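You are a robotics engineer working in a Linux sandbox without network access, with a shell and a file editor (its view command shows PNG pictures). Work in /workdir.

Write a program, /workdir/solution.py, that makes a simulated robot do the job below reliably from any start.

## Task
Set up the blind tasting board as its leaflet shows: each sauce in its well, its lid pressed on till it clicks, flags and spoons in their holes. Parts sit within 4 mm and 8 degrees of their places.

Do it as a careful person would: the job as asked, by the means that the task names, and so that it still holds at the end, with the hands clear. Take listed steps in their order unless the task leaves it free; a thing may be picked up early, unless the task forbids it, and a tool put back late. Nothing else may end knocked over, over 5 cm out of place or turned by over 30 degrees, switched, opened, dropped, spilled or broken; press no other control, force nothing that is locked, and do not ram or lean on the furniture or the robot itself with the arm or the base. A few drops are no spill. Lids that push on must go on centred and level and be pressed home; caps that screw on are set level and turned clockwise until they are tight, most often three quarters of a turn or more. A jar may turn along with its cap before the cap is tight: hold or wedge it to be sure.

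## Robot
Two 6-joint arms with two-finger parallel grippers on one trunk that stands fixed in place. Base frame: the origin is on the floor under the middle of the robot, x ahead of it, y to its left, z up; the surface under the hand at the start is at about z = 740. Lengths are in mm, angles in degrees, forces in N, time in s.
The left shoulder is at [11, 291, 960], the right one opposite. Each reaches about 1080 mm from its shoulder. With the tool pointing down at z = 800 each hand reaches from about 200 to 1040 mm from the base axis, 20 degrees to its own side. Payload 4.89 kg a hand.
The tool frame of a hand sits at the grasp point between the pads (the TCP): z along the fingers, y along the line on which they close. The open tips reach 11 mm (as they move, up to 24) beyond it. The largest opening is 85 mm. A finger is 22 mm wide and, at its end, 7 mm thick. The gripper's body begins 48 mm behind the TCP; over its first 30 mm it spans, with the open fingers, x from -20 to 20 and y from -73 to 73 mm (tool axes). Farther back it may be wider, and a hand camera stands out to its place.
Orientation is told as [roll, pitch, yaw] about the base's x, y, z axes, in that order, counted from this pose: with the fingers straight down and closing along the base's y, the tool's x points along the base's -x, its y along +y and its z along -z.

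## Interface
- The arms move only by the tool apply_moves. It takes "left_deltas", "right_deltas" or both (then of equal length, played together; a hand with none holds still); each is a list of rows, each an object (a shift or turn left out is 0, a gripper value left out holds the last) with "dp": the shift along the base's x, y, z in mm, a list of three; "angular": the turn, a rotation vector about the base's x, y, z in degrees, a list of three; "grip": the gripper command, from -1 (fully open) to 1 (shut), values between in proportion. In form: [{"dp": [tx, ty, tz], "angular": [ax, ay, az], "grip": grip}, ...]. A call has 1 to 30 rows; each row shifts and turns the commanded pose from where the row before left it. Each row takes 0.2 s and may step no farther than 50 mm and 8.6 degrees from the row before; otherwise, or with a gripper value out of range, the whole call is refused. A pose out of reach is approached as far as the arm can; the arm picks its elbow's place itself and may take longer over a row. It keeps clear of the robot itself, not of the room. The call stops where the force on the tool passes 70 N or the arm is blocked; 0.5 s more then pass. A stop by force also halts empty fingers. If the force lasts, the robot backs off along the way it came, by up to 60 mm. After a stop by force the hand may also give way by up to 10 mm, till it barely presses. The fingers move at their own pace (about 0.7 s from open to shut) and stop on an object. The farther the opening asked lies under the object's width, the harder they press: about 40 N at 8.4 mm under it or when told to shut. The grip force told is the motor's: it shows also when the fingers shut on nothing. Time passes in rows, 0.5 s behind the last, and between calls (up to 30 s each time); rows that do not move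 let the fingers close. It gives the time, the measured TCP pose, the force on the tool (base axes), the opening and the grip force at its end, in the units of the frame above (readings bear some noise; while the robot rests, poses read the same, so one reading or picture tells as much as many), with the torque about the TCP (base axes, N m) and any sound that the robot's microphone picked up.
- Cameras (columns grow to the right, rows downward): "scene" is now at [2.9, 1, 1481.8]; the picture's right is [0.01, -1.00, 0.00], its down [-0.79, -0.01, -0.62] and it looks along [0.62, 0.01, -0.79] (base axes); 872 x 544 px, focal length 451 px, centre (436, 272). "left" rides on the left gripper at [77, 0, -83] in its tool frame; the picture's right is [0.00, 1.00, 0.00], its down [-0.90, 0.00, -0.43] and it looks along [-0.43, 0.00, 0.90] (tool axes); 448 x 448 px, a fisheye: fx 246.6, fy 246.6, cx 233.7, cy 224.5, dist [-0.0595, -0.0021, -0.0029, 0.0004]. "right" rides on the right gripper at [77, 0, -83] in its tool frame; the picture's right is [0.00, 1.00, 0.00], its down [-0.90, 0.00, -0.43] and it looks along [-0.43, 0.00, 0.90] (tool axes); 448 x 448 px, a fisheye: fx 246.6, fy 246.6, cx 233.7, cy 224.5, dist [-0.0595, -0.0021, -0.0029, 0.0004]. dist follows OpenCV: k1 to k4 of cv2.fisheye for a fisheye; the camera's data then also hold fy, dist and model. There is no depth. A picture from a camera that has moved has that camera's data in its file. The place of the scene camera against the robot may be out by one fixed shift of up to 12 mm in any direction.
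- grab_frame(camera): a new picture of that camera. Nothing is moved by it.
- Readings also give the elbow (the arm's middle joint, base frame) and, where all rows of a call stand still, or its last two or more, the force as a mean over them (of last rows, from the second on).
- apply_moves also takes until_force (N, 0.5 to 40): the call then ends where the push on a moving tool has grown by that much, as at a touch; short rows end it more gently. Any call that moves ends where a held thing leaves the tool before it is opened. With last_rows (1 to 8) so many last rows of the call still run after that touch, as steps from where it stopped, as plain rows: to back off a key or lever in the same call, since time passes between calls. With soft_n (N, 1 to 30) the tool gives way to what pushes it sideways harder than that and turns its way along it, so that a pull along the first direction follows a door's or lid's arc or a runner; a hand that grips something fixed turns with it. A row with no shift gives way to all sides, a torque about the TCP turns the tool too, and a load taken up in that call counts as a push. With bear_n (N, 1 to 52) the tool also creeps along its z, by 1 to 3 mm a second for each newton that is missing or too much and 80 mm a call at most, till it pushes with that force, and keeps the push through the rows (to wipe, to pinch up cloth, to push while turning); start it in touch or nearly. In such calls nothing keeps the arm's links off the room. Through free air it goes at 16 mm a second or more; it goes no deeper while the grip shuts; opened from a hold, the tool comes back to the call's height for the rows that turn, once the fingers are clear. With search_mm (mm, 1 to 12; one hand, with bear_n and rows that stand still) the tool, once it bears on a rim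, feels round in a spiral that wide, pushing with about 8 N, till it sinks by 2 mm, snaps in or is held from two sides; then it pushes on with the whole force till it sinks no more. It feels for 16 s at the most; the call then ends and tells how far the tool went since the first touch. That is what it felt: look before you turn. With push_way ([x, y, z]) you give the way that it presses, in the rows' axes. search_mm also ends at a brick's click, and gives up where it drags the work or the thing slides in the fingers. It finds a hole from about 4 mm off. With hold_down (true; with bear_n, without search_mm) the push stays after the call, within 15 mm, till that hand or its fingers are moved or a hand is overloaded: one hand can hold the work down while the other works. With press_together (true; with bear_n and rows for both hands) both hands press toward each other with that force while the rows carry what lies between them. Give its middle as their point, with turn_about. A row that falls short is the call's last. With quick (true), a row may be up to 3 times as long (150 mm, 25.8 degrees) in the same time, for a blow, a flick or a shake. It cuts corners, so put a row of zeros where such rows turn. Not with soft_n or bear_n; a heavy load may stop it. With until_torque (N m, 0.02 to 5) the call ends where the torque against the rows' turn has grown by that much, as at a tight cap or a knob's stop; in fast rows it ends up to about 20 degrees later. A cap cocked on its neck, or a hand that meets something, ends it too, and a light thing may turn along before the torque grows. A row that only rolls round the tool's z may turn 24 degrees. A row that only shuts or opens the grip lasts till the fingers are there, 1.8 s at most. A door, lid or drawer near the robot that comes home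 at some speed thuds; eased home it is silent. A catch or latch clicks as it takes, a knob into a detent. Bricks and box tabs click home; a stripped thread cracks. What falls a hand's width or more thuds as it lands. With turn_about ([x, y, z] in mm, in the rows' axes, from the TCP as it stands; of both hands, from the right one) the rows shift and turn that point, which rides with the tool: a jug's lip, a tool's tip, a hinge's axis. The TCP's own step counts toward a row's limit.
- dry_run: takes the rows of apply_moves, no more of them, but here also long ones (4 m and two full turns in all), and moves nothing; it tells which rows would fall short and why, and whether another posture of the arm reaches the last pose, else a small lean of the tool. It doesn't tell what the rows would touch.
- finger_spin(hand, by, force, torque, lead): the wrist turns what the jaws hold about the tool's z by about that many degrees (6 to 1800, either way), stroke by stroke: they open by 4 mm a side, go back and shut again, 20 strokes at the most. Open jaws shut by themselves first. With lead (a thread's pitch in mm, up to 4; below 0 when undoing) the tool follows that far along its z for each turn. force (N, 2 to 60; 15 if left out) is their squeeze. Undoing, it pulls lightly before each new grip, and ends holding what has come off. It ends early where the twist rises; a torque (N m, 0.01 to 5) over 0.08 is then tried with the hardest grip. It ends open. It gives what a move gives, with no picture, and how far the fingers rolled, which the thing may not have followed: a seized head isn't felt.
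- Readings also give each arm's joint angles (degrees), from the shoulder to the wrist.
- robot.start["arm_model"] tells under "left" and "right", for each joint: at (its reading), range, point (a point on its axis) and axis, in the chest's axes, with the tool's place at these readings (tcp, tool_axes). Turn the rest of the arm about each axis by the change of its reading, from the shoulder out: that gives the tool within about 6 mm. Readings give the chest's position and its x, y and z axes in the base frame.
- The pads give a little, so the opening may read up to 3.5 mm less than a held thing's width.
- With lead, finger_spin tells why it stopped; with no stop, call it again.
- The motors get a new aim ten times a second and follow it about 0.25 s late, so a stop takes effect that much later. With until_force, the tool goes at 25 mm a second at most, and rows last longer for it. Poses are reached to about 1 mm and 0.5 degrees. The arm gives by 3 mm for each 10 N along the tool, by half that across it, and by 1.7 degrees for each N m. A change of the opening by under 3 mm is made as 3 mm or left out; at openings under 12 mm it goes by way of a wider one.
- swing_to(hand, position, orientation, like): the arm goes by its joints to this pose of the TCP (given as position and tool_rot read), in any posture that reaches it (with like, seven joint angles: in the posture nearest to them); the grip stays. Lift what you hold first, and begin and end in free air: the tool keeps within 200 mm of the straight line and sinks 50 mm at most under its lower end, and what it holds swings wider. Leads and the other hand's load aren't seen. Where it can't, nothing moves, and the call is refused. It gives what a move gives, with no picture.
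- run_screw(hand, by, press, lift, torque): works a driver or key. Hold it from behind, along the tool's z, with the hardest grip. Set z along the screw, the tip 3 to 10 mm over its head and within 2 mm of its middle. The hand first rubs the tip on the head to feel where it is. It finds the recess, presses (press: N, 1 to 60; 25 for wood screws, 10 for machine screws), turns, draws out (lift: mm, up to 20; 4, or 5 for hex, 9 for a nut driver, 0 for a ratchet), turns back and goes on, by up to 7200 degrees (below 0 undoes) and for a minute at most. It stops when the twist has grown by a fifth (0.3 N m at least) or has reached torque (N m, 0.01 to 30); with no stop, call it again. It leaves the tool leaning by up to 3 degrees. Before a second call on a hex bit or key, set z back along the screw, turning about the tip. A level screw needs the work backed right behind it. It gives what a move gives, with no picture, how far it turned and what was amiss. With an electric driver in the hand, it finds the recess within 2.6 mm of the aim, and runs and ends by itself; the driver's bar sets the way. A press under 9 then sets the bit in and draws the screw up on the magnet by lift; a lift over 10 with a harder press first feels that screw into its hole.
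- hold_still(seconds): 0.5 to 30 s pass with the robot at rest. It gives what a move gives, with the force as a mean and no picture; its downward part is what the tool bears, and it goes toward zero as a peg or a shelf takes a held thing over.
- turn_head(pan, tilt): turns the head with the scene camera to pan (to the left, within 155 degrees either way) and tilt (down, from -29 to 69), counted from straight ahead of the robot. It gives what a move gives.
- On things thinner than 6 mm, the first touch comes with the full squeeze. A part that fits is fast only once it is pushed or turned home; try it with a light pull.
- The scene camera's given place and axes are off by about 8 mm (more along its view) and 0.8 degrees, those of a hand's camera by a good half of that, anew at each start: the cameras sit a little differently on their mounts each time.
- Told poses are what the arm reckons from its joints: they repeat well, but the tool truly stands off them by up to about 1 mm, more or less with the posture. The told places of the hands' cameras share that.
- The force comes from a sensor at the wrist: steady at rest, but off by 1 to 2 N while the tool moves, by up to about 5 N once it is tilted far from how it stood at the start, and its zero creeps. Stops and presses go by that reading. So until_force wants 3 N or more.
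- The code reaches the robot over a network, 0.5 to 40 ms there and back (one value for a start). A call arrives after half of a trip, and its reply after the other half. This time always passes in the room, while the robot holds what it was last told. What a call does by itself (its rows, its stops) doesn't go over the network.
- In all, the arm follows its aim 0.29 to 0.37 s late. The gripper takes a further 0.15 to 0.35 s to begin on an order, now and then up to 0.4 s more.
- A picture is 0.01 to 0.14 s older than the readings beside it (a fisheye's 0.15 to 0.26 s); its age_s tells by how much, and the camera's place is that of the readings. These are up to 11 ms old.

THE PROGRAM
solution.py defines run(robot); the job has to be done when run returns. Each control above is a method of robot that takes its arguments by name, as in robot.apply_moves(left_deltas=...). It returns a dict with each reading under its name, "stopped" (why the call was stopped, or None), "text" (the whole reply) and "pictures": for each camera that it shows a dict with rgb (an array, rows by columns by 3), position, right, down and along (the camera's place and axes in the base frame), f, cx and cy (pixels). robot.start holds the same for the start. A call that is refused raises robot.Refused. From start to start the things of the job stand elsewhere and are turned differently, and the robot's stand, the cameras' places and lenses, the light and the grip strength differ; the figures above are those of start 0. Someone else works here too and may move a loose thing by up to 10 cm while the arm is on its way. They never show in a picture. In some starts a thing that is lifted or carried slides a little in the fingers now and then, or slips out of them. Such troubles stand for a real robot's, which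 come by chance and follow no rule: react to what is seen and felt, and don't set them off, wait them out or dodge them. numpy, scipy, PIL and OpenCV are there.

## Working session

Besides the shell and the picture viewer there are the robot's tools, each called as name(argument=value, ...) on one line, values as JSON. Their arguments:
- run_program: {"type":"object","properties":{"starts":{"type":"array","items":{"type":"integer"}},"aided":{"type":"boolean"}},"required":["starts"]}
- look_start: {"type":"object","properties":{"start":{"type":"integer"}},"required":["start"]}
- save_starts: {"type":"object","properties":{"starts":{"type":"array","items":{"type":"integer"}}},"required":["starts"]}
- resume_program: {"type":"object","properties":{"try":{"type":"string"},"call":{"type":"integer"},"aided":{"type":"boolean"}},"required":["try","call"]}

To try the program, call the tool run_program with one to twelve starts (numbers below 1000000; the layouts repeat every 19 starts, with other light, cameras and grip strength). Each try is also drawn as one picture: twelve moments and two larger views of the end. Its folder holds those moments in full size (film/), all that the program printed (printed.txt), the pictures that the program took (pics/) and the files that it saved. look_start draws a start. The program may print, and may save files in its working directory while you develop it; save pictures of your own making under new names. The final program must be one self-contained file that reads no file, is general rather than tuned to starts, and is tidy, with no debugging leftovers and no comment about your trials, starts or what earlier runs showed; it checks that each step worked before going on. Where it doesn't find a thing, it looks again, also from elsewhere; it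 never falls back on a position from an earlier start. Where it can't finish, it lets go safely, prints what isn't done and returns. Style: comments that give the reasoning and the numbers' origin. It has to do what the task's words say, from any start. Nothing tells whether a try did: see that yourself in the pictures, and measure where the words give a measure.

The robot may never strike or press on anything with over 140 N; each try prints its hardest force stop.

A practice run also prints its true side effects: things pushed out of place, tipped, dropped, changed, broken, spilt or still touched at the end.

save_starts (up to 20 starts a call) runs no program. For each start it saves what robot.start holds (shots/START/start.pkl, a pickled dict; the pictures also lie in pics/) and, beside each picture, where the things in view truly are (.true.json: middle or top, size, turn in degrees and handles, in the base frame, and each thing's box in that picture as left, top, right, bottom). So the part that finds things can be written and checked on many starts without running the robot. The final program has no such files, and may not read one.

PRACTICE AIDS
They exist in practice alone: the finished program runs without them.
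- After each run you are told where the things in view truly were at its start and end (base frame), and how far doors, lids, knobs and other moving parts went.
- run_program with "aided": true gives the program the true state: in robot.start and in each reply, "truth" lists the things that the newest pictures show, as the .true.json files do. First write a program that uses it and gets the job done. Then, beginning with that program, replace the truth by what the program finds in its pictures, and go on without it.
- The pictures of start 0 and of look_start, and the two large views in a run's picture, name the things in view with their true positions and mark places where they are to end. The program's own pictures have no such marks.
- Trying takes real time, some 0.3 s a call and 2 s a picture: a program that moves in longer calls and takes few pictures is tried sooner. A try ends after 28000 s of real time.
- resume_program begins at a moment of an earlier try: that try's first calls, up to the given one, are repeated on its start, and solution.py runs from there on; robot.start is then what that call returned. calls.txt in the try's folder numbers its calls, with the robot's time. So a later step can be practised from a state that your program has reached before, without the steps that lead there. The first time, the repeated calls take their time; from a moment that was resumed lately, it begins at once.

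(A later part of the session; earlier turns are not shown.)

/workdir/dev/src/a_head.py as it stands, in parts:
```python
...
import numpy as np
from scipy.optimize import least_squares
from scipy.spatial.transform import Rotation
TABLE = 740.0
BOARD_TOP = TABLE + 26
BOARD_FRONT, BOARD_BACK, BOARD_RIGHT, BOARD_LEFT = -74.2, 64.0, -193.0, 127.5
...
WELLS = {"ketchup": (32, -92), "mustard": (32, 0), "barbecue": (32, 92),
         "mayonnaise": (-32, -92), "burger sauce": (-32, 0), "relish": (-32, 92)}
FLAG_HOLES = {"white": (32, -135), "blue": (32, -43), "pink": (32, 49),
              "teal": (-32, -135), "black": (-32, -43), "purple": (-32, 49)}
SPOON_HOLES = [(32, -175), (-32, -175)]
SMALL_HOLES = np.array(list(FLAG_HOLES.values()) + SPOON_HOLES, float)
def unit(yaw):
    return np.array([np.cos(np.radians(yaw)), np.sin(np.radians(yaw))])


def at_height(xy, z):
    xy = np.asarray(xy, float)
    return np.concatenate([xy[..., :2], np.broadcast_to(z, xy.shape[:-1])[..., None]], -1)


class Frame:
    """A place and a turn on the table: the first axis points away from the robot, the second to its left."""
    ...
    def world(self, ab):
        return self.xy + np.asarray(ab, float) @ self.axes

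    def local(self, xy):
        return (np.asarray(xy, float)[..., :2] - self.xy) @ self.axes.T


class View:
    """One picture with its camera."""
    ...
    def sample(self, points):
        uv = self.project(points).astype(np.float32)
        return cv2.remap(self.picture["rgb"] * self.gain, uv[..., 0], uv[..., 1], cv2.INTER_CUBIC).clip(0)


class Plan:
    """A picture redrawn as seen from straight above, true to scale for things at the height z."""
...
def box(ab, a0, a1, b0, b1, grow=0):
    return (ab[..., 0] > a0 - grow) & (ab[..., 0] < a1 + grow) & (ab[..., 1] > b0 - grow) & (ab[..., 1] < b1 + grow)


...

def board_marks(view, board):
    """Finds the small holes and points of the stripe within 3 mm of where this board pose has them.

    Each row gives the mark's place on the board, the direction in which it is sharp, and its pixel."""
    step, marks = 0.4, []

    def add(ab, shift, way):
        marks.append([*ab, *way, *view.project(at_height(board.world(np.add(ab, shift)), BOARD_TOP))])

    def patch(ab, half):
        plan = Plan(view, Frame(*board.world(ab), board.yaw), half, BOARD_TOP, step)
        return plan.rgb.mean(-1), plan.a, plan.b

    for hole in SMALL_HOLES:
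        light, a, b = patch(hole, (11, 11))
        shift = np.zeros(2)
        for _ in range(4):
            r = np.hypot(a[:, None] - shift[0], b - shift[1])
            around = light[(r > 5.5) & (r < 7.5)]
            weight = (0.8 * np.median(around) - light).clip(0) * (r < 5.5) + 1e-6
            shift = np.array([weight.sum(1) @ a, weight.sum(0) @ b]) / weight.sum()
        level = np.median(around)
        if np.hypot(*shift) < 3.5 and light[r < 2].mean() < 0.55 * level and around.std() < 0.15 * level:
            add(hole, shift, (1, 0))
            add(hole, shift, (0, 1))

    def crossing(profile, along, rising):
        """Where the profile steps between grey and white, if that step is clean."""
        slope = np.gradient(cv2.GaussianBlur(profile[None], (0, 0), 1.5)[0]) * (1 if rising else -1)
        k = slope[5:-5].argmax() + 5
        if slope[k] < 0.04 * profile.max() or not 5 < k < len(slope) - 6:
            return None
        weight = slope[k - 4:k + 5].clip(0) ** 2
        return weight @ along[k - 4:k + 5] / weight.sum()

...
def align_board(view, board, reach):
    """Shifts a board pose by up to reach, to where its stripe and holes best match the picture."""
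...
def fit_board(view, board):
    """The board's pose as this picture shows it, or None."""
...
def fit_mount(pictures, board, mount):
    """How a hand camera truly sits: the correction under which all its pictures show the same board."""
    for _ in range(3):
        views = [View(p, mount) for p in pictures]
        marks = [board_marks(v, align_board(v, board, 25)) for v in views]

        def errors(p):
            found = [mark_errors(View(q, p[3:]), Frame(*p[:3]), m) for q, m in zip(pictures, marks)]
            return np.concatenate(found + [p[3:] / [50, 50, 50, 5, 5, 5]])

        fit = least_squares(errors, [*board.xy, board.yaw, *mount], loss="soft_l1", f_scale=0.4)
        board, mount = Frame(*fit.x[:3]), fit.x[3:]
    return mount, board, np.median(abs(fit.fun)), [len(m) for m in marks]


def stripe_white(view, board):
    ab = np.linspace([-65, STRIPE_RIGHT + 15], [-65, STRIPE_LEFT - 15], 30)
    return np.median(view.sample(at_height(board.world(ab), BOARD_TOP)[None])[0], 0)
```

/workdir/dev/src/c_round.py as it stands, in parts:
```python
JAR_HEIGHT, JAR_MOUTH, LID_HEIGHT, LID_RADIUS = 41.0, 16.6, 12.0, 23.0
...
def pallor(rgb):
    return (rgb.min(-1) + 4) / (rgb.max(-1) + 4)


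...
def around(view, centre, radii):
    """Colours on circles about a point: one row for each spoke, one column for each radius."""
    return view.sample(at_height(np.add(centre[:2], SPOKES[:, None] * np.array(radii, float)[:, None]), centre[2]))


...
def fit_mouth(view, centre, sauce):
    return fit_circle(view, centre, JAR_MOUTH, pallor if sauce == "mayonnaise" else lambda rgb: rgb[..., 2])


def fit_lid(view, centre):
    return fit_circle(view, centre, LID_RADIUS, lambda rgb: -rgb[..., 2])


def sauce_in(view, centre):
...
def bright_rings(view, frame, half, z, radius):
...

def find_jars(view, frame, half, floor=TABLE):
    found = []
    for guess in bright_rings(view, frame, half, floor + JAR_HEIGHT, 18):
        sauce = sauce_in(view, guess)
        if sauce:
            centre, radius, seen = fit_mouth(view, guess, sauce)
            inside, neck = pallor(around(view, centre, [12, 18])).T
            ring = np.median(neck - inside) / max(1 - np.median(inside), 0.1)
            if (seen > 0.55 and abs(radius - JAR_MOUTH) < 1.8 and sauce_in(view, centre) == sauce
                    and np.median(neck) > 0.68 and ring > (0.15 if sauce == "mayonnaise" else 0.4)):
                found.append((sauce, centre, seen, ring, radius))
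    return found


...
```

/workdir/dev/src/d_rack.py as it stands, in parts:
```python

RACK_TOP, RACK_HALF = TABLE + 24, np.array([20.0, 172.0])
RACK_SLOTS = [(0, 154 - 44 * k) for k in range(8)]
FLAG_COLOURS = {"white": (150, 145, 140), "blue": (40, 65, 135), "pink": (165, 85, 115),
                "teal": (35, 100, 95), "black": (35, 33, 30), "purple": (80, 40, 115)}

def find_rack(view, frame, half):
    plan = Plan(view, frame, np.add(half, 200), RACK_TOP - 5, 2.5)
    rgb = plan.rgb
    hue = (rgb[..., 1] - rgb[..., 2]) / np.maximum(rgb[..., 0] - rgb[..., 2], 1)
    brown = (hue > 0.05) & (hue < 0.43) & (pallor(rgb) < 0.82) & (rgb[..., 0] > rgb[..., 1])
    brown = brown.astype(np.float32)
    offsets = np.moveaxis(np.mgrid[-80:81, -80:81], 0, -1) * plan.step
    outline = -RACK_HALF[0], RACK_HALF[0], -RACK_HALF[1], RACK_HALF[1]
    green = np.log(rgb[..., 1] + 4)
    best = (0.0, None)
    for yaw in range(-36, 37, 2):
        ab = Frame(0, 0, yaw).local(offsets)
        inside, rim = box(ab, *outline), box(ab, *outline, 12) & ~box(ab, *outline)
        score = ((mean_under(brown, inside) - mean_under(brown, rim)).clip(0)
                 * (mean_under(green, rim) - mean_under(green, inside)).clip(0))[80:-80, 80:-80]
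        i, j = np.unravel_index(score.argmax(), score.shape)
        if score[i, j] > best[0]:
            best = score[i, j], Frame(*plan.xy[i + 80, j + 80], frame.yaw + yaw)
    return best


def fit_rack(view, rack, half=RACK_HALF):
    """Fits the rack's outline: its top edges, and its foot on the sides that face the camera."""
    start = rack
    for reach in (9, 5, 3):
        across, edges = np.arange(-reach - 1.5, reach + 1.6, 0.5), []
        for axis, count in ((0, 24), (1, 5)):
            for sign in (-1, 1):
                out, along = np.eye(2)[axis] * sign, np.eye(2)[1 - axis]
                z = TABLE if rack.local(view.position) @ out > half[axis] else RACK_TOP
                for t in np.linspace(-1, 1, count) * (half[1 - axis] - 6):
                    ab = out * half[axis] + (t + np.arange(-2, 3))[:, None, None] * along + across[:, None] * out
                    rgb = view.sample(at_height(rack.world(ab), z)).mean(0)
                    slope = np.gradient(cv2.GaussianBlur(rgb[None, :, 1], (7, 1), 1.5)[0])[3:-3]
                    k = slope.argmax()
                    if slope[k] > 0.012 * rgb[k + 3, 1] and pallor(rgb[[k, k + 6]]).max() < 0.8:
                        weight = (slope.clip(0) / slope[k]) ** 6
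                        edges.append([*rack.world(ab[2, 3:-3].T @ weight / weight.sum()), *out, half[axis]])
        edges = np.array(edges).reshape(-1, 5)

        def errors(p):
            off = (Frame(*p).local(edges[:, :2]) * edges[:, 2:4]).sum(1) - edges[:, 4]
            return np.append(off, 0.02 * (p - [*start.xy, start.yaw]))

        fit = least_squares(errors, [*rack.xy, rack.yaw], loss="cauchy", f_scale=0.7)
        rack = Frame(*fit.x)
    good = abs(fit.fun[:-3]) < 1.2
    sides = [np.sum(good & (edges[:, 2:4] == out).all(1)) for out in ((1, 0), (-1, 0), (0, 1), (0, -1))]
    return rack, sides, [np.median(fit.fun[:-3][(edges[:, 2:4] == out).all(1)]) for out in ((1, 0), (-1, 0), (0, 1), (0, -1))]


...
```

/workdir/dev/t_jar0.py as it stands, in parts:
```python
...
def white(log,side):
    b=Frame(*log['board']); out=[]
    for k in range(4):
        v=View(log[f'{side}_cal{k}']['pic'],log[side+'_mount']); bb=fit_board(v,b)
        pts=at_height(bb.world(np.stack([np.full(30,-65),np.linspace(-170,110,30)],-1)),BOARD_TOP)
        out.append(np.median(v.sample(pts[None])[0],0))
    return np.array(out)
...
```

```bash
cd /workdir/dev; python - <<'E'
s=open('src/d_rack.py').read()
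s=s.replace('[20.0, 172.0]','[21.0, 172.0]').replace('RACK_TOP - 5, 2.5','RACK_TOP - 12, 2.5')
a=s.index('FLAG_COLOURS'); b=s.index('def find_rack')
s=s[:a]+'''FLAG_COLOURS = {"white": (118, 112, 108), "blue": (48, 59, 98), "pink": (98, 52, 65),
                "teal": (31, 73, 70), "black": (30, 27, 27), "purple": (74, 50, 83)}
NO_FLAG = (100, 82, 66)


'''+s[b:]
s=s.replace("    return best\n","    return best[1] if best[0] > 0.06 else None\n")
s=s.replace('def fit_rack(view, rack, half=RACK_HALF):','def fit_rack(view, rack):').replace("    start = rack\n","    start, half = rack, RACK_HALF\n")
a=s.index("    return rack, sides, [")
s=s[:a]+'''    return rack if min(sides[:2]) >= 6 and sum(sides[:2]) >= 20 else None


def plate_colour(view, frame, ab, foot):
    b, z = np.meshgrid(np.arange(-9.0, 10), foot + np.arange(66.0, 82))
    points = at_height(frame.world(np.add(ab, np.stack([0 * b - 2, b], -1))), z)
    return np.median(view.sample(points).reshape(-1, 3), 0)


def colour_distance(one, other):
    ratio = np.log(np.add(one, 4) / np.add(other, 4))
    return np.linalg.norm(ratio - 0.75 * ratio.mean())
'''
s=s.replace('''    start, half''','''    start, half''').replace("        edges = np.array(edges).reshape(-1, 5)\n","        edges = np.array(edges).reshape(-1, 5)\n")
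open('src/d_rack.py','w').write(s)

s=open('src/a_head.py').read()
s=s.replace("from scipy.optimize import least_squares","from scipy.optimize import least_squares, linear_sum_assignment")
a=s.index("    for hole in SMALL_HOLES:"); b=s.index("    def crossing")
s=s[:a]+'''    for hole in SMALL_HOLES:
        shift = hole_offset(view, Frame(*board.world(hole), board.yaw), BOARD_TOP)
        if shift is not None:
            add(hole, shift, (1, 0))
            add(hole, shift, (0, 1))

'''+s[b:]
s=s.replace("def board_marks(",'''def hole_offset(view, frame, z):
    """How far from the frame's origin an empty small hole lies, or None if there is none within 3.5 mm."""
    plan = Plan(view, frame, (11, 11), z, 0.4)
    light, shift = plan.rgb.mean(-1), np.zeros(2)
    for _ in range(4):
        r = np.hypot(plan.a[:, None] - shift[0], plan.b - shift[1])
        rim = light[(r > 5.5) & (r < 7.5)]
        level = np.median(rim)
        weight = (0.8 * level - light).clip(0) * (r < 5.5) + 1e-6
        shift = np.array([weight.sum(1) @ plan.a, weight.sum(0) @ plan.b]) / weight.sum()
    clean = light[r < 2].mean() < 0.6 * level and rim.std() < 0.15 * level
    return shift if clean and np.hypot(*shift) < 3.5 else None


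def board_marks(''')
s=s.replace("    return mount, board, np.median(abs(fit.fun)), [len(m) for m in marks]","    return (mount, board) if len(fit.fun) > 60 and np.median(abs(fit.fun)) < 0.4 else None")
open('src/a_head.py','w').write(s)

s=open('src/c_round.py').read()
a=s.index('def find_jars')
s=s[:a]+'''def jar_at(view, guess):
    """The sauce and the middle of the mouth of an open jar near this point, or None."""
    sauce = sauce_in(view, guess)
    if sauce is None:
        return None
    centre, radius, seen = fit_mouth(view, guess, sauce)
    inside, neck = pallor(around(view, centre, [12, 18])).T
    ring = np.median(neck - inside) / max(1 - np.median(inside), 0.1)
    if (seen > 0.55 and abs(radius - JAR_MOUTH) < 1.8 and sauce_in(view, centre) == sauce
            and np.median(neck) > 0.68 and ring > (0.15 if sauce == "mayonnaise" else 0.4)):
        return sauce, centre
    return None


def lid_at(view, guess):
    if np.percentile(pallor(around(view, guess, [0, 6, 12, 17])), 10) < 0.85:
        return None
    centre, radius, seen = fit_lid(view, guess)
    top = around(view, centre, [0, 6, 12, 19])
    if seen > 0.6 and abs(radius - LID_RADIUS) < 1.5 and np.percentile(top, 5) > 0.6 * np.median(top) > 50:
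        return "lid", centre
    return None


def find_parts(view, frame, half):
    """Name and top of each open jar and lid that stands on the table in this area."""
    jars = [jar_at(view, p) for p in bright_rings(view, frame, half, TABLE + JAR_HEIGHT, 18)]
    lids = [lid_at(view, p) for p in bright_rings(view, frame, half, TABLE + LID_HEIGHT, 20)]
    return ([jar for jar in jars if jar]
            + [lid for lid in lids if lid and np.mean(pallor(around(view, lid[1], [34])) < 0.72) > 0.4])


def clutter(view, xy):
    """A map about xy of all that is neither bare wood nor flat tape."""
    plan = Plan(view, Frame(*xy, 0), (130, 130), TABLE + 15, 2.0)
    rgb = cv2.GaussianBlur(plan.rgb, (0, 0), 0.8)
    hue = (rgb[..., 1] - rgb[..., 2]) / np.maximum(rgb[..., 0] - rgb[..., 2], 1)
    wood = (hue > 0.42) & (hue < 0.72) & (pallor(rgb) > 0.36) & (pallor(rgb) < 0.74)
    dark = ((rgb.max(-1) < 75) & ~wood).astype(np.uint8)
    tape = dark - cv2.morphologyEx(dark, cv2.MORPH_OPEN, cv2.getStructuringElement(cv2.MORPH_ELLIPSE, (13, 13)))
    other = cv2.morphologyEx((~wood & (tape == 0)).astype(np.uint8), cv2.MORPH_OPEN, np.ones((3, 3)))
    return cv2.GaussianBlur(other.astype(np.float32), (0, 0), 2.5)
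'''
open('src/c_round.py','w').write(s)
E
cat > src/b_arm.py <<'E'


NEAR_REACH, FAR_REACH = 300.0, 860.0
TOUCH = 3.5


class Setback(Exception):
    """A step did not come off and has to be tried anew."""


def turned(yaw, lean=0.0):
    return Rotation.from_euler("yz", [lean, yaw], degrees=True)


class Arm:
    def __init__(self, robot, side):
        self.robot, self.side, self.reading = robot, side, robot.start
        self.pivot = np.add(robot.start["arm_model"][side]["point"][0], robot.start["chest position"])[:2]
        self.mount, self.white = np.zeros(6), np.full(3, 200.0)
        self.calibrated = self.parked = self.clicked = False
        self.held_width = None

    @property
    def position(self):
        return np.array(self.reading[self.side + "_position"], float)

    @property
    def turn(self):
        return Rotation.from_euler("xyz", self.reading[self.side + "_tool_rot"], degrees=True)

    @property
    def gap(self):
        return self.reading[self.side + "_finger_gap"]

    @property
    def lift_force(self):
        return self.reading[self.side + "_force"][2]

    def point(self, offset):
        return self.position + self.turn.apply(offset)

    def offset(self, point):
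        return self.turn.inv().apply(point - self.position)

    def distance(self, xy):
        return np.linalg.norm(xy[:2] - self.pivot)

    def within_reach(self, xy):
        return self.pivot + (xy[:2] - self.pivot) * np.clip(self.distance(xy), NEAR_REACH, FAR_REACH) / self.distance(xy)

    def play(self, rows, **options):
        self.reading = self.robot.apply_moves(**{self.side + "_deltas": rows}, **options)
        self.parked = False
        self.clicked |= any(sound in str(self.reading.get("heard")) for sound in ("snap", "click"))
        if self.held_width and self.gap < self.held_width - 2.5:
            self.held_width = None
            raise Setback("it slipped out of the fingers")
        return not self.reading["stopped"]

    def look(self):
        self.play([{}])
        return View(self.robot.grab_frame(camera=self.side)["pictures"][self.side], self.mount, self.white)

    def grip(self, gap):
        self.play([{"grip": float(np.clip(1 - gap / 42.6, -1, 1))}])

    def take(self, gap, width):
        self.grip(gap)
        if abs(self.gap - width) > 2.5:
            raise Setback("the fingers did not close on it")
        self.held_width = self.gap

    def let_go(self, gap):
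        self.held_width = None
        self.grip(gap)

    def spin_to(self, turn):
        """The turn from here to there, never taking the way round behind the wrist."""
        return (turn * self.turn.inv()).as_rotvec(degrees=True)

    def go(self, position, turn=None, step=35, **options):
        start, position = self.position, np.array(position, float)
        ends = [t.as_euler("yxz", degrees=True) for t in (self.turn, self.turn if turn is None else turn)]
        n = int(max(np.linalg.norm(position - start) / step, np.linalg.norm(ends[1] - ends[0]) / 8)) + 1
        path = np.linspace(start, position, n + 1)
        out = path[:, :2] - self.pivot
        r = np.linalg.norm(out, axis=1)
        path[:, :2] = self.pivot + out * (np.maximum(r, min(r[0], r[-1], NEAR_REACH + 30)) / r)[:, None]
        turns = Rotation.from_euler("yxz", np.linspace(*ends, n + 1), degrees=True)
        rows = [{"dp": d.tolist()} for d in np.diff(path, axis=0)]
        if turn is not None:
            for row, spin in zip(rows, (turns[1:] * turns[:-1].inv()).as_rotvec(degrees=True)):
                row["angular"] = spin.tolist()
        return all(self.play(rows[k:k + 30], **options) for k in range(0, n, 30))

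    def move(self, position, turn=None, step=35):
        for _ in range(2):
            if not self.go(position, turn, step):
                raise Setback("the arm was stopped: " + self.reading["stopped"])
            if np.linalg.norm(self.position - position) < 4:
                return
        raise Setback("the arm fell short")

    def rise(self, z, step=35):
        if self.position[2] < z - 2:
            self.move([*self.position[:2], z], step=step)

    def travel(self, position, turn, height):
        height = max(height, position[2])
        self.rise(height)
        self.move([*position[:2], height], turn)
        if height > position[2] + 2:
            self.move(position)

    def lower(self, z, step=4, force=TOUCH):
        """Goes straight down to z; False if it touches something on the way."""
        return self.go([*self.position[:2], z], step=step, until_force=force)

    def centre(self, offset, xy, tolerance=0.35):
        for _ in range(5):
            error = xy[:2] - self.point(offset)[:2]
            if np.linalg.norm(error) < tolerance:
                return
            self.go(self.position + [*error, 0])

    def can_reach(self, positions, turn):
        rows = [{"dp": d.tolist()} for d in np.diff([self.position, *positions], axis=0)]
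        rows[0]["angular"] = self.spin_to(turn).tolist()
        return "fall short" not in self.robot.dry_run(**{self.side + "_deltas": rows})["text"]

    def park(self):
        if not self.parked:
            self.travel([*self.pivot + [270, 200 * np.sign(self.pivot[1])], 1030], turned(0), 1030)
            self.parked = True
E
cat > src/e_job.py <<'E'


WELL_FLOOR, HOLE_FLOOR, RACK_FLOOR = BOARD_TOP - 12, BOARD_TOP - 20, RACK_TOP - 20
LID_ON_JAR = WELL_FLOOR + 45.5
TALLEST = HOLE_FLOOR + 108
HOVER = TABLE + 190
LOOKOUT = TABLE + 260
LOOKOUTS = [(170, -90), (170, -280), (10, -280), (10, -30), (170, 30), (170, 230), (10, 230),
            (90, -380), (90, -180), (-60, -160), (-60, 110), (90, 130), (90, 330)]


class Round:
    def __init__(self, height, width, pinch_height, pinch_depth, squeeze):
        self.height, self.width, self.squeeze = height, width, squeeze
        self.pinch_height, self.pinch_depth = pinch_height, pinch_depth

    def tcp(self, xy, yaw, lean, floor=TABLE):
        pinch = at_height(xy, floor + self.pinch_height + 9 * np.sin(np.radians(lean)))
        return pinch + turned(yaw, lean).apply([0, 0, self.pinch_depth])


JAR = Round(JAR_HEIGHT, 41.5, 25.5, 12, 36)
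LID = Round(LID_HEIGHT, 45.5, 7.0, 17, 39)


def gripper_underside(gap):
    """Points under the fingers, knuckles, body and camera, from the TCP, with the hand at yaw 0."""
    half = gap / 2
    slabs = [(-13, 13, half, half + 15, -20), (-22, 22, half + 15, half + 33, 13), (-22, 22, half + 33, 75, 55),
             (-98, -60, 0, 19, 82), (22, 60, 0, 30, 85)]
    return np.array([(x, side * y, z) for x0, x1, y0, y1, z in slabs for side in (-1, 1)
                     for x in np.arange(x0 + 2, x1, 4) for y in np.arange(y0 + 2, y1, 4)])


class Job:
    def __init__(self, robot):
        self.robot = robot
        self.arms = [Arm(robot, "right"), Arm(robot, "left")]
        self.arm = None
        self.board = self.rack = None
        self.loose = []
        self.seated = {}
        self.slots = {}
        self.blocked = []

    def use(self, arm):
        for other in self.arms:
            if other is not arm:
                other.park()
        self.arm = arm
        if not arm.calibrated:
            self.calibrate(arm)
        return arm

    def arm_for(self, source, *targets):
        def effort(arm):
            far = max(arm.distance(p) for p in (source, *targets))
            return arm.distance(source) + 10 * max(far - FAR_REACH + 30, 0) - 120 * (arm is self.arm)
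        return self.use(min(self.arms, key=effort))

    def view_from(self, xy, z, yaw):
        arm = self.arm
        arm.travel([*arm.within_reach(xy), z], turned(yaw), max(z, min(arm.position[2], LOOKOUT)))
        return arm.look()

    def find_board(self):
        picture = self.robot.start["pictures"]["scene"]
        for pan, tilt in ((0, 52), (25, 52), (-25, 52), (0, 40), (0, 65), (None, None)):
            self.board = find_board(View(picture), (550, 0), (350, 450), range(-40, 41, 2))
            if self.board or pan is None:
                break
            for arm in self.arms:
                arm.park()
            self.robot.turn_head(pan=pan, tilt=tilt)
            picture = self.robot.grab_frame(camera="scene")["pictures"]["scene"]
        if not self.board:
            raise Setback("the board is not to be seen")

    def calibrate(self, arm):
        arm.grip(85)
        side = np.sign(arm.pivot[1])
        poses = [(20, -30, LOOKOUT, 0), (20, 100 * side - 30, 900, 0), (0, -30, 900, 90 * side),
                 (20, -100 * side - 30, 900, 0), (0, -30, 900, -90 * side)]
        views = [self.view_from(self.board.world(p[:2]), p[2], self.board.yaw + p[3]) for p in poses]
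        board = find_board(views[0], self.board.xy, (110, 110), self.board.yaw + np.arange(-20, 21, 2)) or self.board
        fit = fit_mount([v.picture for v in views], board, arm.mount)
        if not fit:
            self.board = board
            raise Setback("the hand camera does not show the board well")
        arm.mount, self.board = fit
        arm.white = np.median([stripe_white(View(v.picture, arm.mount), self.board) for v in views], 0)
        arm.calibrated = True
        note("calibrated", arm.side, arm.mount, self.board.xy, self.board.yaw, arm.white)
        self.note_parts(View(views[0].picture, arm.mount, arm.white))

    def sight_board(self, view):
        """Brings the board's pose up to date; True if it stands about where it stood."""
        board = fit_board(view, self.board)
        if board is None:
            for z in (None, LOOKOUT):
                if z:
                    view = self.view_from(self.board.world((20, -30)), z, self.board.yaw)
                rough = find_board(view, self.board.xy, (120, 120), self.board.yaw + np.arange(-30, 31, 2))
                board = rough and fit_board(view, align_board(view, rough, 10))
                if board:
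                    break
            else:
                raise Setback("the board is not to be seen")
            self.board = board
            note("board found anew", board.xy, board.yaw)
            return False
        self.board = board
        return True

    def note_parts(self, view):
        height = view.position[2] - TABLE
        frame = Frame(*view.position[:2] + 0.1 * height * unit(self.board.yaw), self.board.yaw)
        parts = find_parts(view, frame, (0.65 * height, 0.85 * height))
        parts = [(name, top) for name, top in parts if name not in self.seated]
        for name, top in parts:
            self.loose = [(n, t) for n, t in self.loose
                          if np.linalg.norm(t[:2] - top[:2]) > 30 and (n != name or n == "lid")] + [(name, top)]
        return parts

    def lookouts(self, near):
        for ab in sorted(LOOKOUTS, key=lambda ab: np.linalg.norm(self.board.world(ab) - [60, 0] - near[:2])):
            xy = self.board.world(ab)
            self.arm_for(xy).grip(85)
            yield self.view_from(xy, LOOKOUT, self.board.yaw)

    def whereabouts(self, name, near):
        def known():
            return [top for n, top in self.loose if n == name]

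        if not known():
            for view in self.lookouts(near):
                self.note_parts(view)
                if known():
                    break
            else:
                raise Setback("it is not to be seen")
        return min(known(), key=lambda top: np.linalg.norm(top[:2] - near[:2]))

    def find_rack(self):
        near = self.rack.xy if self.rack else self.board.world((150, -30))
        for view in self.lookouts(near):
            self.note_parts(view)
            rack = find_rack(view, Frame(*near, self.board.yaw), (130, 170))
            rack = rack and fit_rack(view, rack)
            if rack:
                self.rack = rack
                note("rack", rack.xy, rack.yaw)
                return
        raise Setback("the rack is not to be seen")

    def height_at(self, xy, margin):
        """How high the known things stand within margin of these points."""
        z = np.full(len(xy), TABLE)
        on_board = box(self.board.local(xy), BOARD_FRONT, BOARD_BACK, BOARD_RIGHT, BOARD_LEFT, margin)
        z[on_board] = BOARD_TOP
        tops = [top for _, top in self.loose] + [at_height(self.board.world(ab), LID_ON_JAR) for ab in self.seated.values()]
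        for top in tops:
            close = np.linalg.norm(xy - top[:2], axis=1) < 23 + margin
            z[close] = np.maximum(z[close], top[2])
        if self.rack:
            ab = self.rack.local(xy)
            z[box(ab, -21, 21, -172, 172, margin)] = RACK_TOP
            z[box(ab, -7, 7, -172, 172, margin)] = TALLEST
        return z

    def choose_grip(self, view, top, kind):
        """The yaw and lean at which the hand keeps best clear of what stands round the part."""
        arm, things = self.arm, clutter(view, top[:2])
        underside, choices = gripper_underside(kind.width + 17), []
        for lean in (0, 15, 25):
            for yaw in range(-90, 91, 10):
                points = kind.tcp(top[:2], yaw, lean) + turned(yaw, lean).apply(underside)
                cells = np.round((points[:, :2] - top[:2]) / 2 + 65).astype(int).clip(0, 130)
                cost = things[cells[:, 0], cells[:, 1]] @ np.exp((TABLE - points[:, 2]) / 50)
                cost += 20 * np.sum(self.height_at(points[:, :2], 4) > np.maximum(points[:, 2] - 4, TABLE))
                cost += 50 * sum(np.linalg.norm(xy - top[:2]) < 15 and abs(y - yaw) < 25 for xy, y in self.blocked)
                wrist = kind.tcp(top[:2], yaw, lean) + turned(yaw, lean).apply([0, 0, 240])
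                if arm.distance(wrist) > 275:
                    choices.append((cost + abs(yaw) / 30 + 2 * lean, yaw, lean))
        for cost, yaw, lean in sorted(choices):
            tcp = kind.tcp(top[:2], yaw, lean)
            if arm.can_reach([at_height(tcp[:2], HOVER), tcp + [0, 0, 70], tcp], turned(yaw, lean)):
                note("grip", yaw, lean, "cost", cost)
                return yaw, lean
        raise Setback("it is out of reach")

    def pick_round(self, name, kind, target):
        """Takes a jar or a lid off the table. Gives the middle of its top in the hand's axes, and the hand's lean."""
        def seen_at(top):
            found = (lid_at if kind is LID else jar_at)(arm.look(), top)
            if not found or found[0] != name or np.linalg.norm(found[1] - top) > 4:
                self.last_seen = top
                raise Setback("it is no longer where it was")
            return found[1]

        top = self.whereabouts(name, self.last_seen if self.last_seen is not None else target)
        arm = self.arm_for(top, target)
        arm.grip(kind.width + 17)
        view = self.view_from(top, HOVER, self.board.yaw)
        self.loose = [(n, t) for n, t in self.loose if t is not top]
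        self.last_seen = top
        there = [t for n, t in self.note_parts(view) if n == name and np.linalg.norm(t - top) < 15]
        if not there:
            raise Setback("it is no longer where it was")
        top = there[0]
        self.loose = [(n, t) for n, t in self.loose if t is not top]
        yaw, lean = self.choose_grip(view, top, kind)
        arm.move(at_height(kind.tcp(top[:2], yaw, lean)[:2], HOVER), turned(yaw, lean))
        arm.move([*arm.position[:2], TALLEST + 35])
        top = seen_at(top)
        tcp = kind.tcp(top[:2], yaw, lean)
        arm.centre(np.zeros(3), tcp, 0.8)
        if not arm.lower(tcp[2], step=6) and arm.position[2] > tcp[2] + 2:
            self.blocked.append((top[:2], yaw))
            raise Setback("the hand touched something beside it")
        before = seen_at(top)
        arm.take(kind.squeeze, kind.width)
        view = arm.look()
        held, radius, seen = fit_lid(view, before) if kind is LID else fit_mouth(view, before, name)
        self.home = arm.position, arm.turn
        note("picked", name, top, "before", before - top, "held", held - top, radius, seen, "offset", arm.offset(held), arm.gap)
        return arm.offset(held), lean

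    def carry(self, top, depth, ab, lean):
        """Brings a jar or lid, whose foot is depth under its top, over a place on the board."""
        arm = self.arm
        for _ in range(3):
            turn = turned(self.board.yaw, lean)
            hover = at_height(self.board.world(ab), LID_ON_JAR + 16 + depth) - turn.apply(top)
            way = np.linspace(arm.position[:2], hover[:2], 40)
            height = hover[2] + max(self.height_at(way, 60).max() - LID_ON_JAR, 0)
            arm.rise(arm.position[2] + 20, step=8)
            arm.travel(hover, turn, height)
            view = arm.look()
            if self.sight_board(view):
                return view
        raise Setback("the board does not stay put")

    def feel_for_hole(self, floor):
        arm = self.arm
        start = arm.position
        arm.play([{}] * 3, bear_n=8, search_mm=5)
        note("searched", arm.position - start, arm.reading["stopped"], arm.reading[arm.side + "_force"])
        if arm.position[2] > floor + 1.5:
            arm.lower(floor - 3, step=2, force=5)

    def seat_jar(self, sauce):
        well = WELLS[sauce]
        top, lean = self.pick_round(sauce, JAR, self.board.world(well))
        arm = self.arm
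        view = self.carry(top, JAR_HEIGHT, well, lean)
        held, radius, seen = fit_mouth(view, arm.point(top), sauce)
        note("over the well", "slide", held - arm.point(top), radius, seen, "board", self.board.xy, self.board.yaw)
        home = WELL_FLOOR + JAR_HEIGHT - arm.turn.apply(top)[2]
        arm.centre(top, self.board.world(well), 1.0)
        arm.lower(home + 17, step=6)
        arm.centre(top, self.board.world(well))
        arm.lower(home - 3, step=2)
        note("lowered", arm.position[2] - home, "aim", arm.point(top)[:2] - self.board.world(well))
        if arm.position[2] > home + 5:
            self.feel_for_hole(home)
        if arm.position[2] > home + 5:
            raise Setback("it does not go into its well")
        arm.let_go(JAR.width + 13)
        arm.rise(TABLE + 150)
        view = arm.look()
        self.sight_board(view)
        found = jar_at(view, at_height(self.board.world(well), WELL_FLOOR + JAR_HEIGHT))
        note("seated", found and (found[0], self.board.local(found[1]) - well))
        if not found or found[0] != sauce or np.linalg.norm(self.board.local(found[1]) - well) > 3:
            raise Setback("it is not seen in its well")
        self.seated[sauce] = self.board.local(found[1])

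    def cap_jar(self, sauce):
        if sauce not in self.seated:
            raise Setback("its jar is not in its well")
        ab = self.seated[sauce]
        top, lean = self.pick_round("lid", LID, self.board.world(ab))
        arm = self.arm
        view = self.carry(top, LID_HEIGHT, ab, lean)
        held, radius, seen = fit_lid(view, arm.point(top))
        note("over the jar", "slide", held - arm.point(top), radius, seen, "board", self.board.xy, self.board.yaw)
        home = LID_ON_JAR - arm.turn.apply(top)[2]
        arm.centre(top, self.board.world(ab), 1.0)
        arm.lower(home + 12, step=6)
        arm.centre(top, self.board.world(ab))
        arm.clicked = False
        arm.lower(home - 3, step=1.5)
        note("lowered", arm.position[2] - home, "aim", arm.point(top)[:2] - self.board.world(ab), arm.clicked)
        arm.let_go(LID.width + 12)
        if not arm.clicked:
            self.press_lid(ab)
        arm.rise(TABLE + 150)
        view = arm.look()
        self.sight_board(view)
        found = lid_at(view, at_height(self.board.world(ab), LID_ON_JAR))
        note("capped", arm.clicked, found and self.board.local(found[1]) - ab)
        if not arm.clicked or not found:
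            raise Setback("the lid did not click home")

    def press_lid(self, ab):
        arm = self.arm
        above = at_height(self.board.world(ab), LID_ON_JAR + 24 + 10)
        arm.rise(above[2] + 5)
        arm.move(above, turned(self.board.yaw))
        arm.grip(0)
        idle = arm.lift_force
        arm.lower(above[2] - 14, step=1.5)
        note("press from", arm.position[2] - 24 - LID_ON_JAR)
        for _ in range(12):
            if arm.clicked or arm.lift_force - idle > 48:
                break
            arm.play([{"dp": [0, 0, -1.25]}] * 2)
            note("   press", arm.position[2] - 24 - LID_ON_JAR, arm.lift_force - idle, arm.reading.get("heard"))
        arm.go(arm.position + [0, 0, 30], step=15)

    def read_rack(self):
        """Looks at the rack from the front: where it stands and which slot holds what."""
        for back in (-25, -5, None):
            self.arm_for(self.rack.xy).grip(85)
            if back is None:
                self.find_rack()
            view = self.view_from(self.rack.world((back or -25, 0)), TABLE + 210, self.rack.yaw)
            rack = fit_rack(view, self.rack)
            if rack:
                break
        else:
            raise Setback("the rack is not seen well")
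        self.rack = rack
        if not self.slots:
            seen = [plate_colour(view, rack, slot, RACK_FLOOR) for slot in RACK_SLOTS]
            names = [*FLAG_COLOURS, "back spoon", "front spoon"]
            cost = np.array([[colour_distance(c, FLAG_COLOURS.get(n, NO_FLAG)) for c in seen] for n in names])
            order = linear_sum_assignment(cost)[1]
            self.slots = {name: RACK_SLOTS[k] for name, k in zip(names, order)}
            note("slots", order, cost[range(8), order], np.round(seen).tolist())
        note("rack", rack.xy, rack.yaw)

    def stand_stick(self, name, hole, grip_height):
        if not self.slots:
            self.read_rack()
        slot = self.slots[name]
        arm = self.arm_for(self.rack.world(slot), self.board.world(hole))
        side = -90 * np.sign(arm.pivot[1])
        arm.grip(24)
        arm.travel(at_height(self.rack.world(slot), TALLEST + 45), turned(self.rack.yaw + side), HOVER)
        rack = fit_rack(arm.look(), self.rack)
        if not rack or np.linalg.norm(rack.world(slot) - self.rack.world(slot)) > 4:
            self.read_rack()
            raise Setback("the rack is no longer where it was")
        note("over the slot", name, self.rack.local(rack.world(slot)) - slot, rack.yaw - self.rack.yaw)
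        self.rack = rack
        arm.centre(np.array([0, 0, -70.0]), rack.world(slot), 0.6)
        if not arm.lower(RACK_FLOOR + grip_height, step=6):
            raise Setback("the hand touched something beside it")
        arm.take(0, 4.8)
        taken_at, taken_turn = arm.position, arm.turn
        self.home = taken_at, taken_turn
        arm.rise(taken_at[2] + 30, step=6)
        height = TALLEST + 12 + grip_height
        arm.rise(height)
        shift = hole_offset(arm.look(), Frame(*rack.world(slot), rack.yaw), RACK_TOP)
        foot = at_height(rack.world(slot if shift is None else slot + shift), RACK_FLOOR)
        tip = taken_turn.inv().apply(foot - taken_at)
        note("picked", name, "hole", shift, "tip", tip, arm.gap)
        tip[1] = 0
        for _ in range(3):
            arm.travel(at_height(self.board.world(hole), height), turned(self.board.yaw + side), height)
            if self.sight_board(arm.look()):
                break
        home = HOLE_FLOOR - arm.turn.apply(tip)[2]
        arm.centre(tip, self.board.world(hole), 1.0)
        arm.lower(home + 27, step=6)
        board = fit_board(arm.look(), self.board)
        note("over the hole", self.board.xy, self.board.yaw, board and board.world(hole) - self.board.world(hole))
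        self.board = board or self.board
        arm.centre(tip, self.board.world(hole))
        arm.lower(home - 3, step=1.5)
        note("lowered", arm.position[2] - home, "aim", arm.point(tip)[:2] - self.board.world(hole))
        if arm.position[2] > home + 4:
            self.feel_for_hole(home)
        note("inserted", arm.position[2] - home, "in tool axes", arm.offset(at_height(self.board.world(hole), HOLE_FLOOR)) - tip)
        if arm.position[2] > home + 4:
            raise Setback("it does not go into its hole")
        arm.let_go(20)
        arm.rise(TALLEST + 45)

    def recover(self):
        arm = self.arm
        if arm.held_width:
            arm.rise(HOVER + 30)
            arm.travel(self.home[0] + [0, 0, 40], self.home[1], HOVER + 30)
            arm.lower(self.home[0][2] - 2)
            arm.let_go(arm.gap + 14)
        arm.go([*arm.position[:2], max(HOVER, arm.position[2])])

    def attempt(self, step, *args):
        self.last_seen = None
        for _ in range(5):
            try:
                step(*args)
                return None
            except Setback as setback:
                reason = str(setback)
                note("SETBACK", step.__name__, args, reason, self.arm and self.arm.reading["stopped"])
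                if self.arm:
                    self.recover()
        return reason


def run(robot):
    job = Job(robot)
    steps = [(f"the {s} jar", job.seat_jar, s) for s in WELLS]
    steps += [(f"the lid of the {s} jar", job.cap_jar, s) for s in WELLS]
    steps += [(f"the {c} flag", job.stand_stick, c, hole, 85) for c, hole in FLAG_HOLES.items()]
    steps += [(f"the {n}", job.stand_stick, n, hole, 102) for n, hole in zip(("back spoon", "front spoon"), SPOON_HOLES)]
    reason = job.attempt(job.find_board) or job.attempt(job.find_rack)
    if reason:
        print("Nothing is done:", reason)
        steps = []
    for name, *step in steps:
        reason = job.attempt(*step)
        if reason:
            print(f"Not done: {name}: {reason}")
    for arm in job.arms:
        arm.park()
E
cat > src/x_hook.py <<'E'


import pickle, sys, traceback
_LOG, _NOTES, _N = [], open('notes.txt', 'w'), [0]
np.set_printoptions(precision=2, suppress=True, linewidth=250)
def note(*a):
    print(f'[{_N[0]}]', *[round(float(x), 2) if isinstance(x, (float, np.floating)) else x for x in a], file=_NOTES, flush=True)
_look, _run = Arm.look, run
class _Proxy:
    def __init__(s, r): s._r = r; s.start = r.start; s.Refused = r.Refused; s.truth = None
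    def __getattr__(s, k):
        f = getattr(s._r, k)
        def g(**kw):
            _N[0] += 1; r = f(**kw)
            if k == 'grab_frame': s.truth = r.get('truth')
            st = r.get('stopped')
            if st and 'as much as was asked' not in st: note('STOP', st[:200])
            if r.get('heard') and 'snap' not in str(r.get('heard')): note('HEARD', r['heard'])
            return r
        return g
def _spy(self):
    v = _look(self); fr = sys._getframe(1)
    _LOG.append(dict(n=_N[0], tag=fr.f_code.co_name + '<' + fr.f_back.f_code.co_name, pic=v.picture, mount=self.mount.copy(), white=self.white.copy(), side=self.side,
                     pos=self.position, rot=self.turn.as_rotvec(degrees=True), gap=self.gap, truth=self.robot.truth))
    return v
Arm.look = _spy
def run(robot):
    p = _Proxy(robot)
    try:
        _run(p)
        for cam in ('scene',):
            _LOG.append(dict(n=_N[0], tag='end', pic=robot.grab_frame(camera=cam)['pictures'][cam], side=cam))
    except Exception:
        note(traceback.format_exc()); raise
    finally:
        pickle.dump(_LOG, open('log.pkl', 'wb'))
E
cat > build.sh <<'E'
cd /workdir/dev/src; cat a_head.py c_round.py d_rack.py b_arm.py e_job.py x_hook.py > /workdir/solution.py; python -m py_compile /workdir/solution.py
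E
sh build.sh; python - <<'E'
from scipy.spatial.transform import Rotation as R
print(R.from_euler("yz",[15,0],degrees=True).apply([0,0,240]), R.from_euler("yz",[15,40],degrees=True).as_euler('yxz',degrees=True))
E
```

```text
[ 62.11657082   0.         231.82219831] [15.  0. 40.]
```

run_program(starts=[0])

```text
start 0: the program ran to its end; ended at 1096 s after 886 calls; force stops 0; side effects: none; picture: runs/011_start0/film.png
truly, at the start (base frame, mm): barbecue sauce sample middle [428.0, -156.0, 760.0], turned -122.0 degrees; pink flag middle [696.0, 5.0, 786.0], turned -94.0 degrees; mustard sample middle [775.0, -54.0, 760.0], turned -137.0 degrees; blue flag middle [703.0, 136.0, 786.0], turned -94.0 degrees; ketchup sample middle [423.0, -246.0, 760.0], turned -168.0 degrees; white flag middle [688.0, -87.0, 786.0], turned -94.0 degrees; relish sample middle [764.0, -266.0, 760.0], turned 95.0 degrees; purple flag middle [704.0, 89.0, 786.0], turned -94.0 degrees; burger sauce sample middle [493.0, -257.0, 760.0], turned 111.0 degrees; black flag middle [691.0, -43.0, 786.0], turned -94.0 degrees; mayonnaise sample middle [616.0, -267.0, 760.0], turned 169.0 degrees; teal flag middle [697.0, 45.0, 786.0], turned -94.0 degrees; tasting spoon middle [685.0, -129.0, 798.0], turned -94.0 degrees; tasting spoon middle [682.0, -173.0, 798.0], turned -94.0 degrees; sample lid middle [715.0, 254.0, 746.0], turned -80.0 degrees; sample lid middle [409.0, -65.0, 746.0], turned -96.0 degrees
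truly, at the end (base frame, mm): barbecue sauce sample middle [583.0, 129.0, 774.0], turned -170.0 degrees; pink flag middle [584.0, 89.0, 788.0], turned -90.0 degrees; mustard sample middle [584.0, 38.0, 774.0], turned -127.0 degrees; blue flag middle [584.0, -3.0, 788.0], turned -90.0 degrees; ketchup sample middle [584.0, -53.0, 774.0], turned -120.0 degrees; white flag middle [585.0, -99.0, 788.0], turned -90.0 degrees; relish sample middle [520.0, 129.0, 774.0], turned 94.0 degrees; purple flag middle [520.0, 85.0, 788.0], turned -90.0 degrees; burger sauce sample middle [520.0, 38.0, 774.0], turned 111.0 degrees; black flag middle [520.0, -7.0, 788.0], turned -90.0 degrees; mayonnaise sample middle [521.0, -58.0, 780.0], turned -69.0 degrees; teal flag middle [521.0, -99.0, 788.0], turned -89.0 degrees; tasting spoon middle [521.0, -137.0, 800.0], turned -90.0 degrees; tasting spoon middle [581.0, -138.0, 800.0], turned -90.0 degrees; sample lid middle [715.0, 254.0, 746.0], turned -80.0 degrees; sample lid middle [584.0, 38.0, 793.0], turned -146.0 degrees
Not done: the mayonnaise jar: it is not to be seen
Not done: the lid of the mayonnaise jar: its jar is not in its well
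Not done: the lid of the relish jar: it is no longer where it was
```

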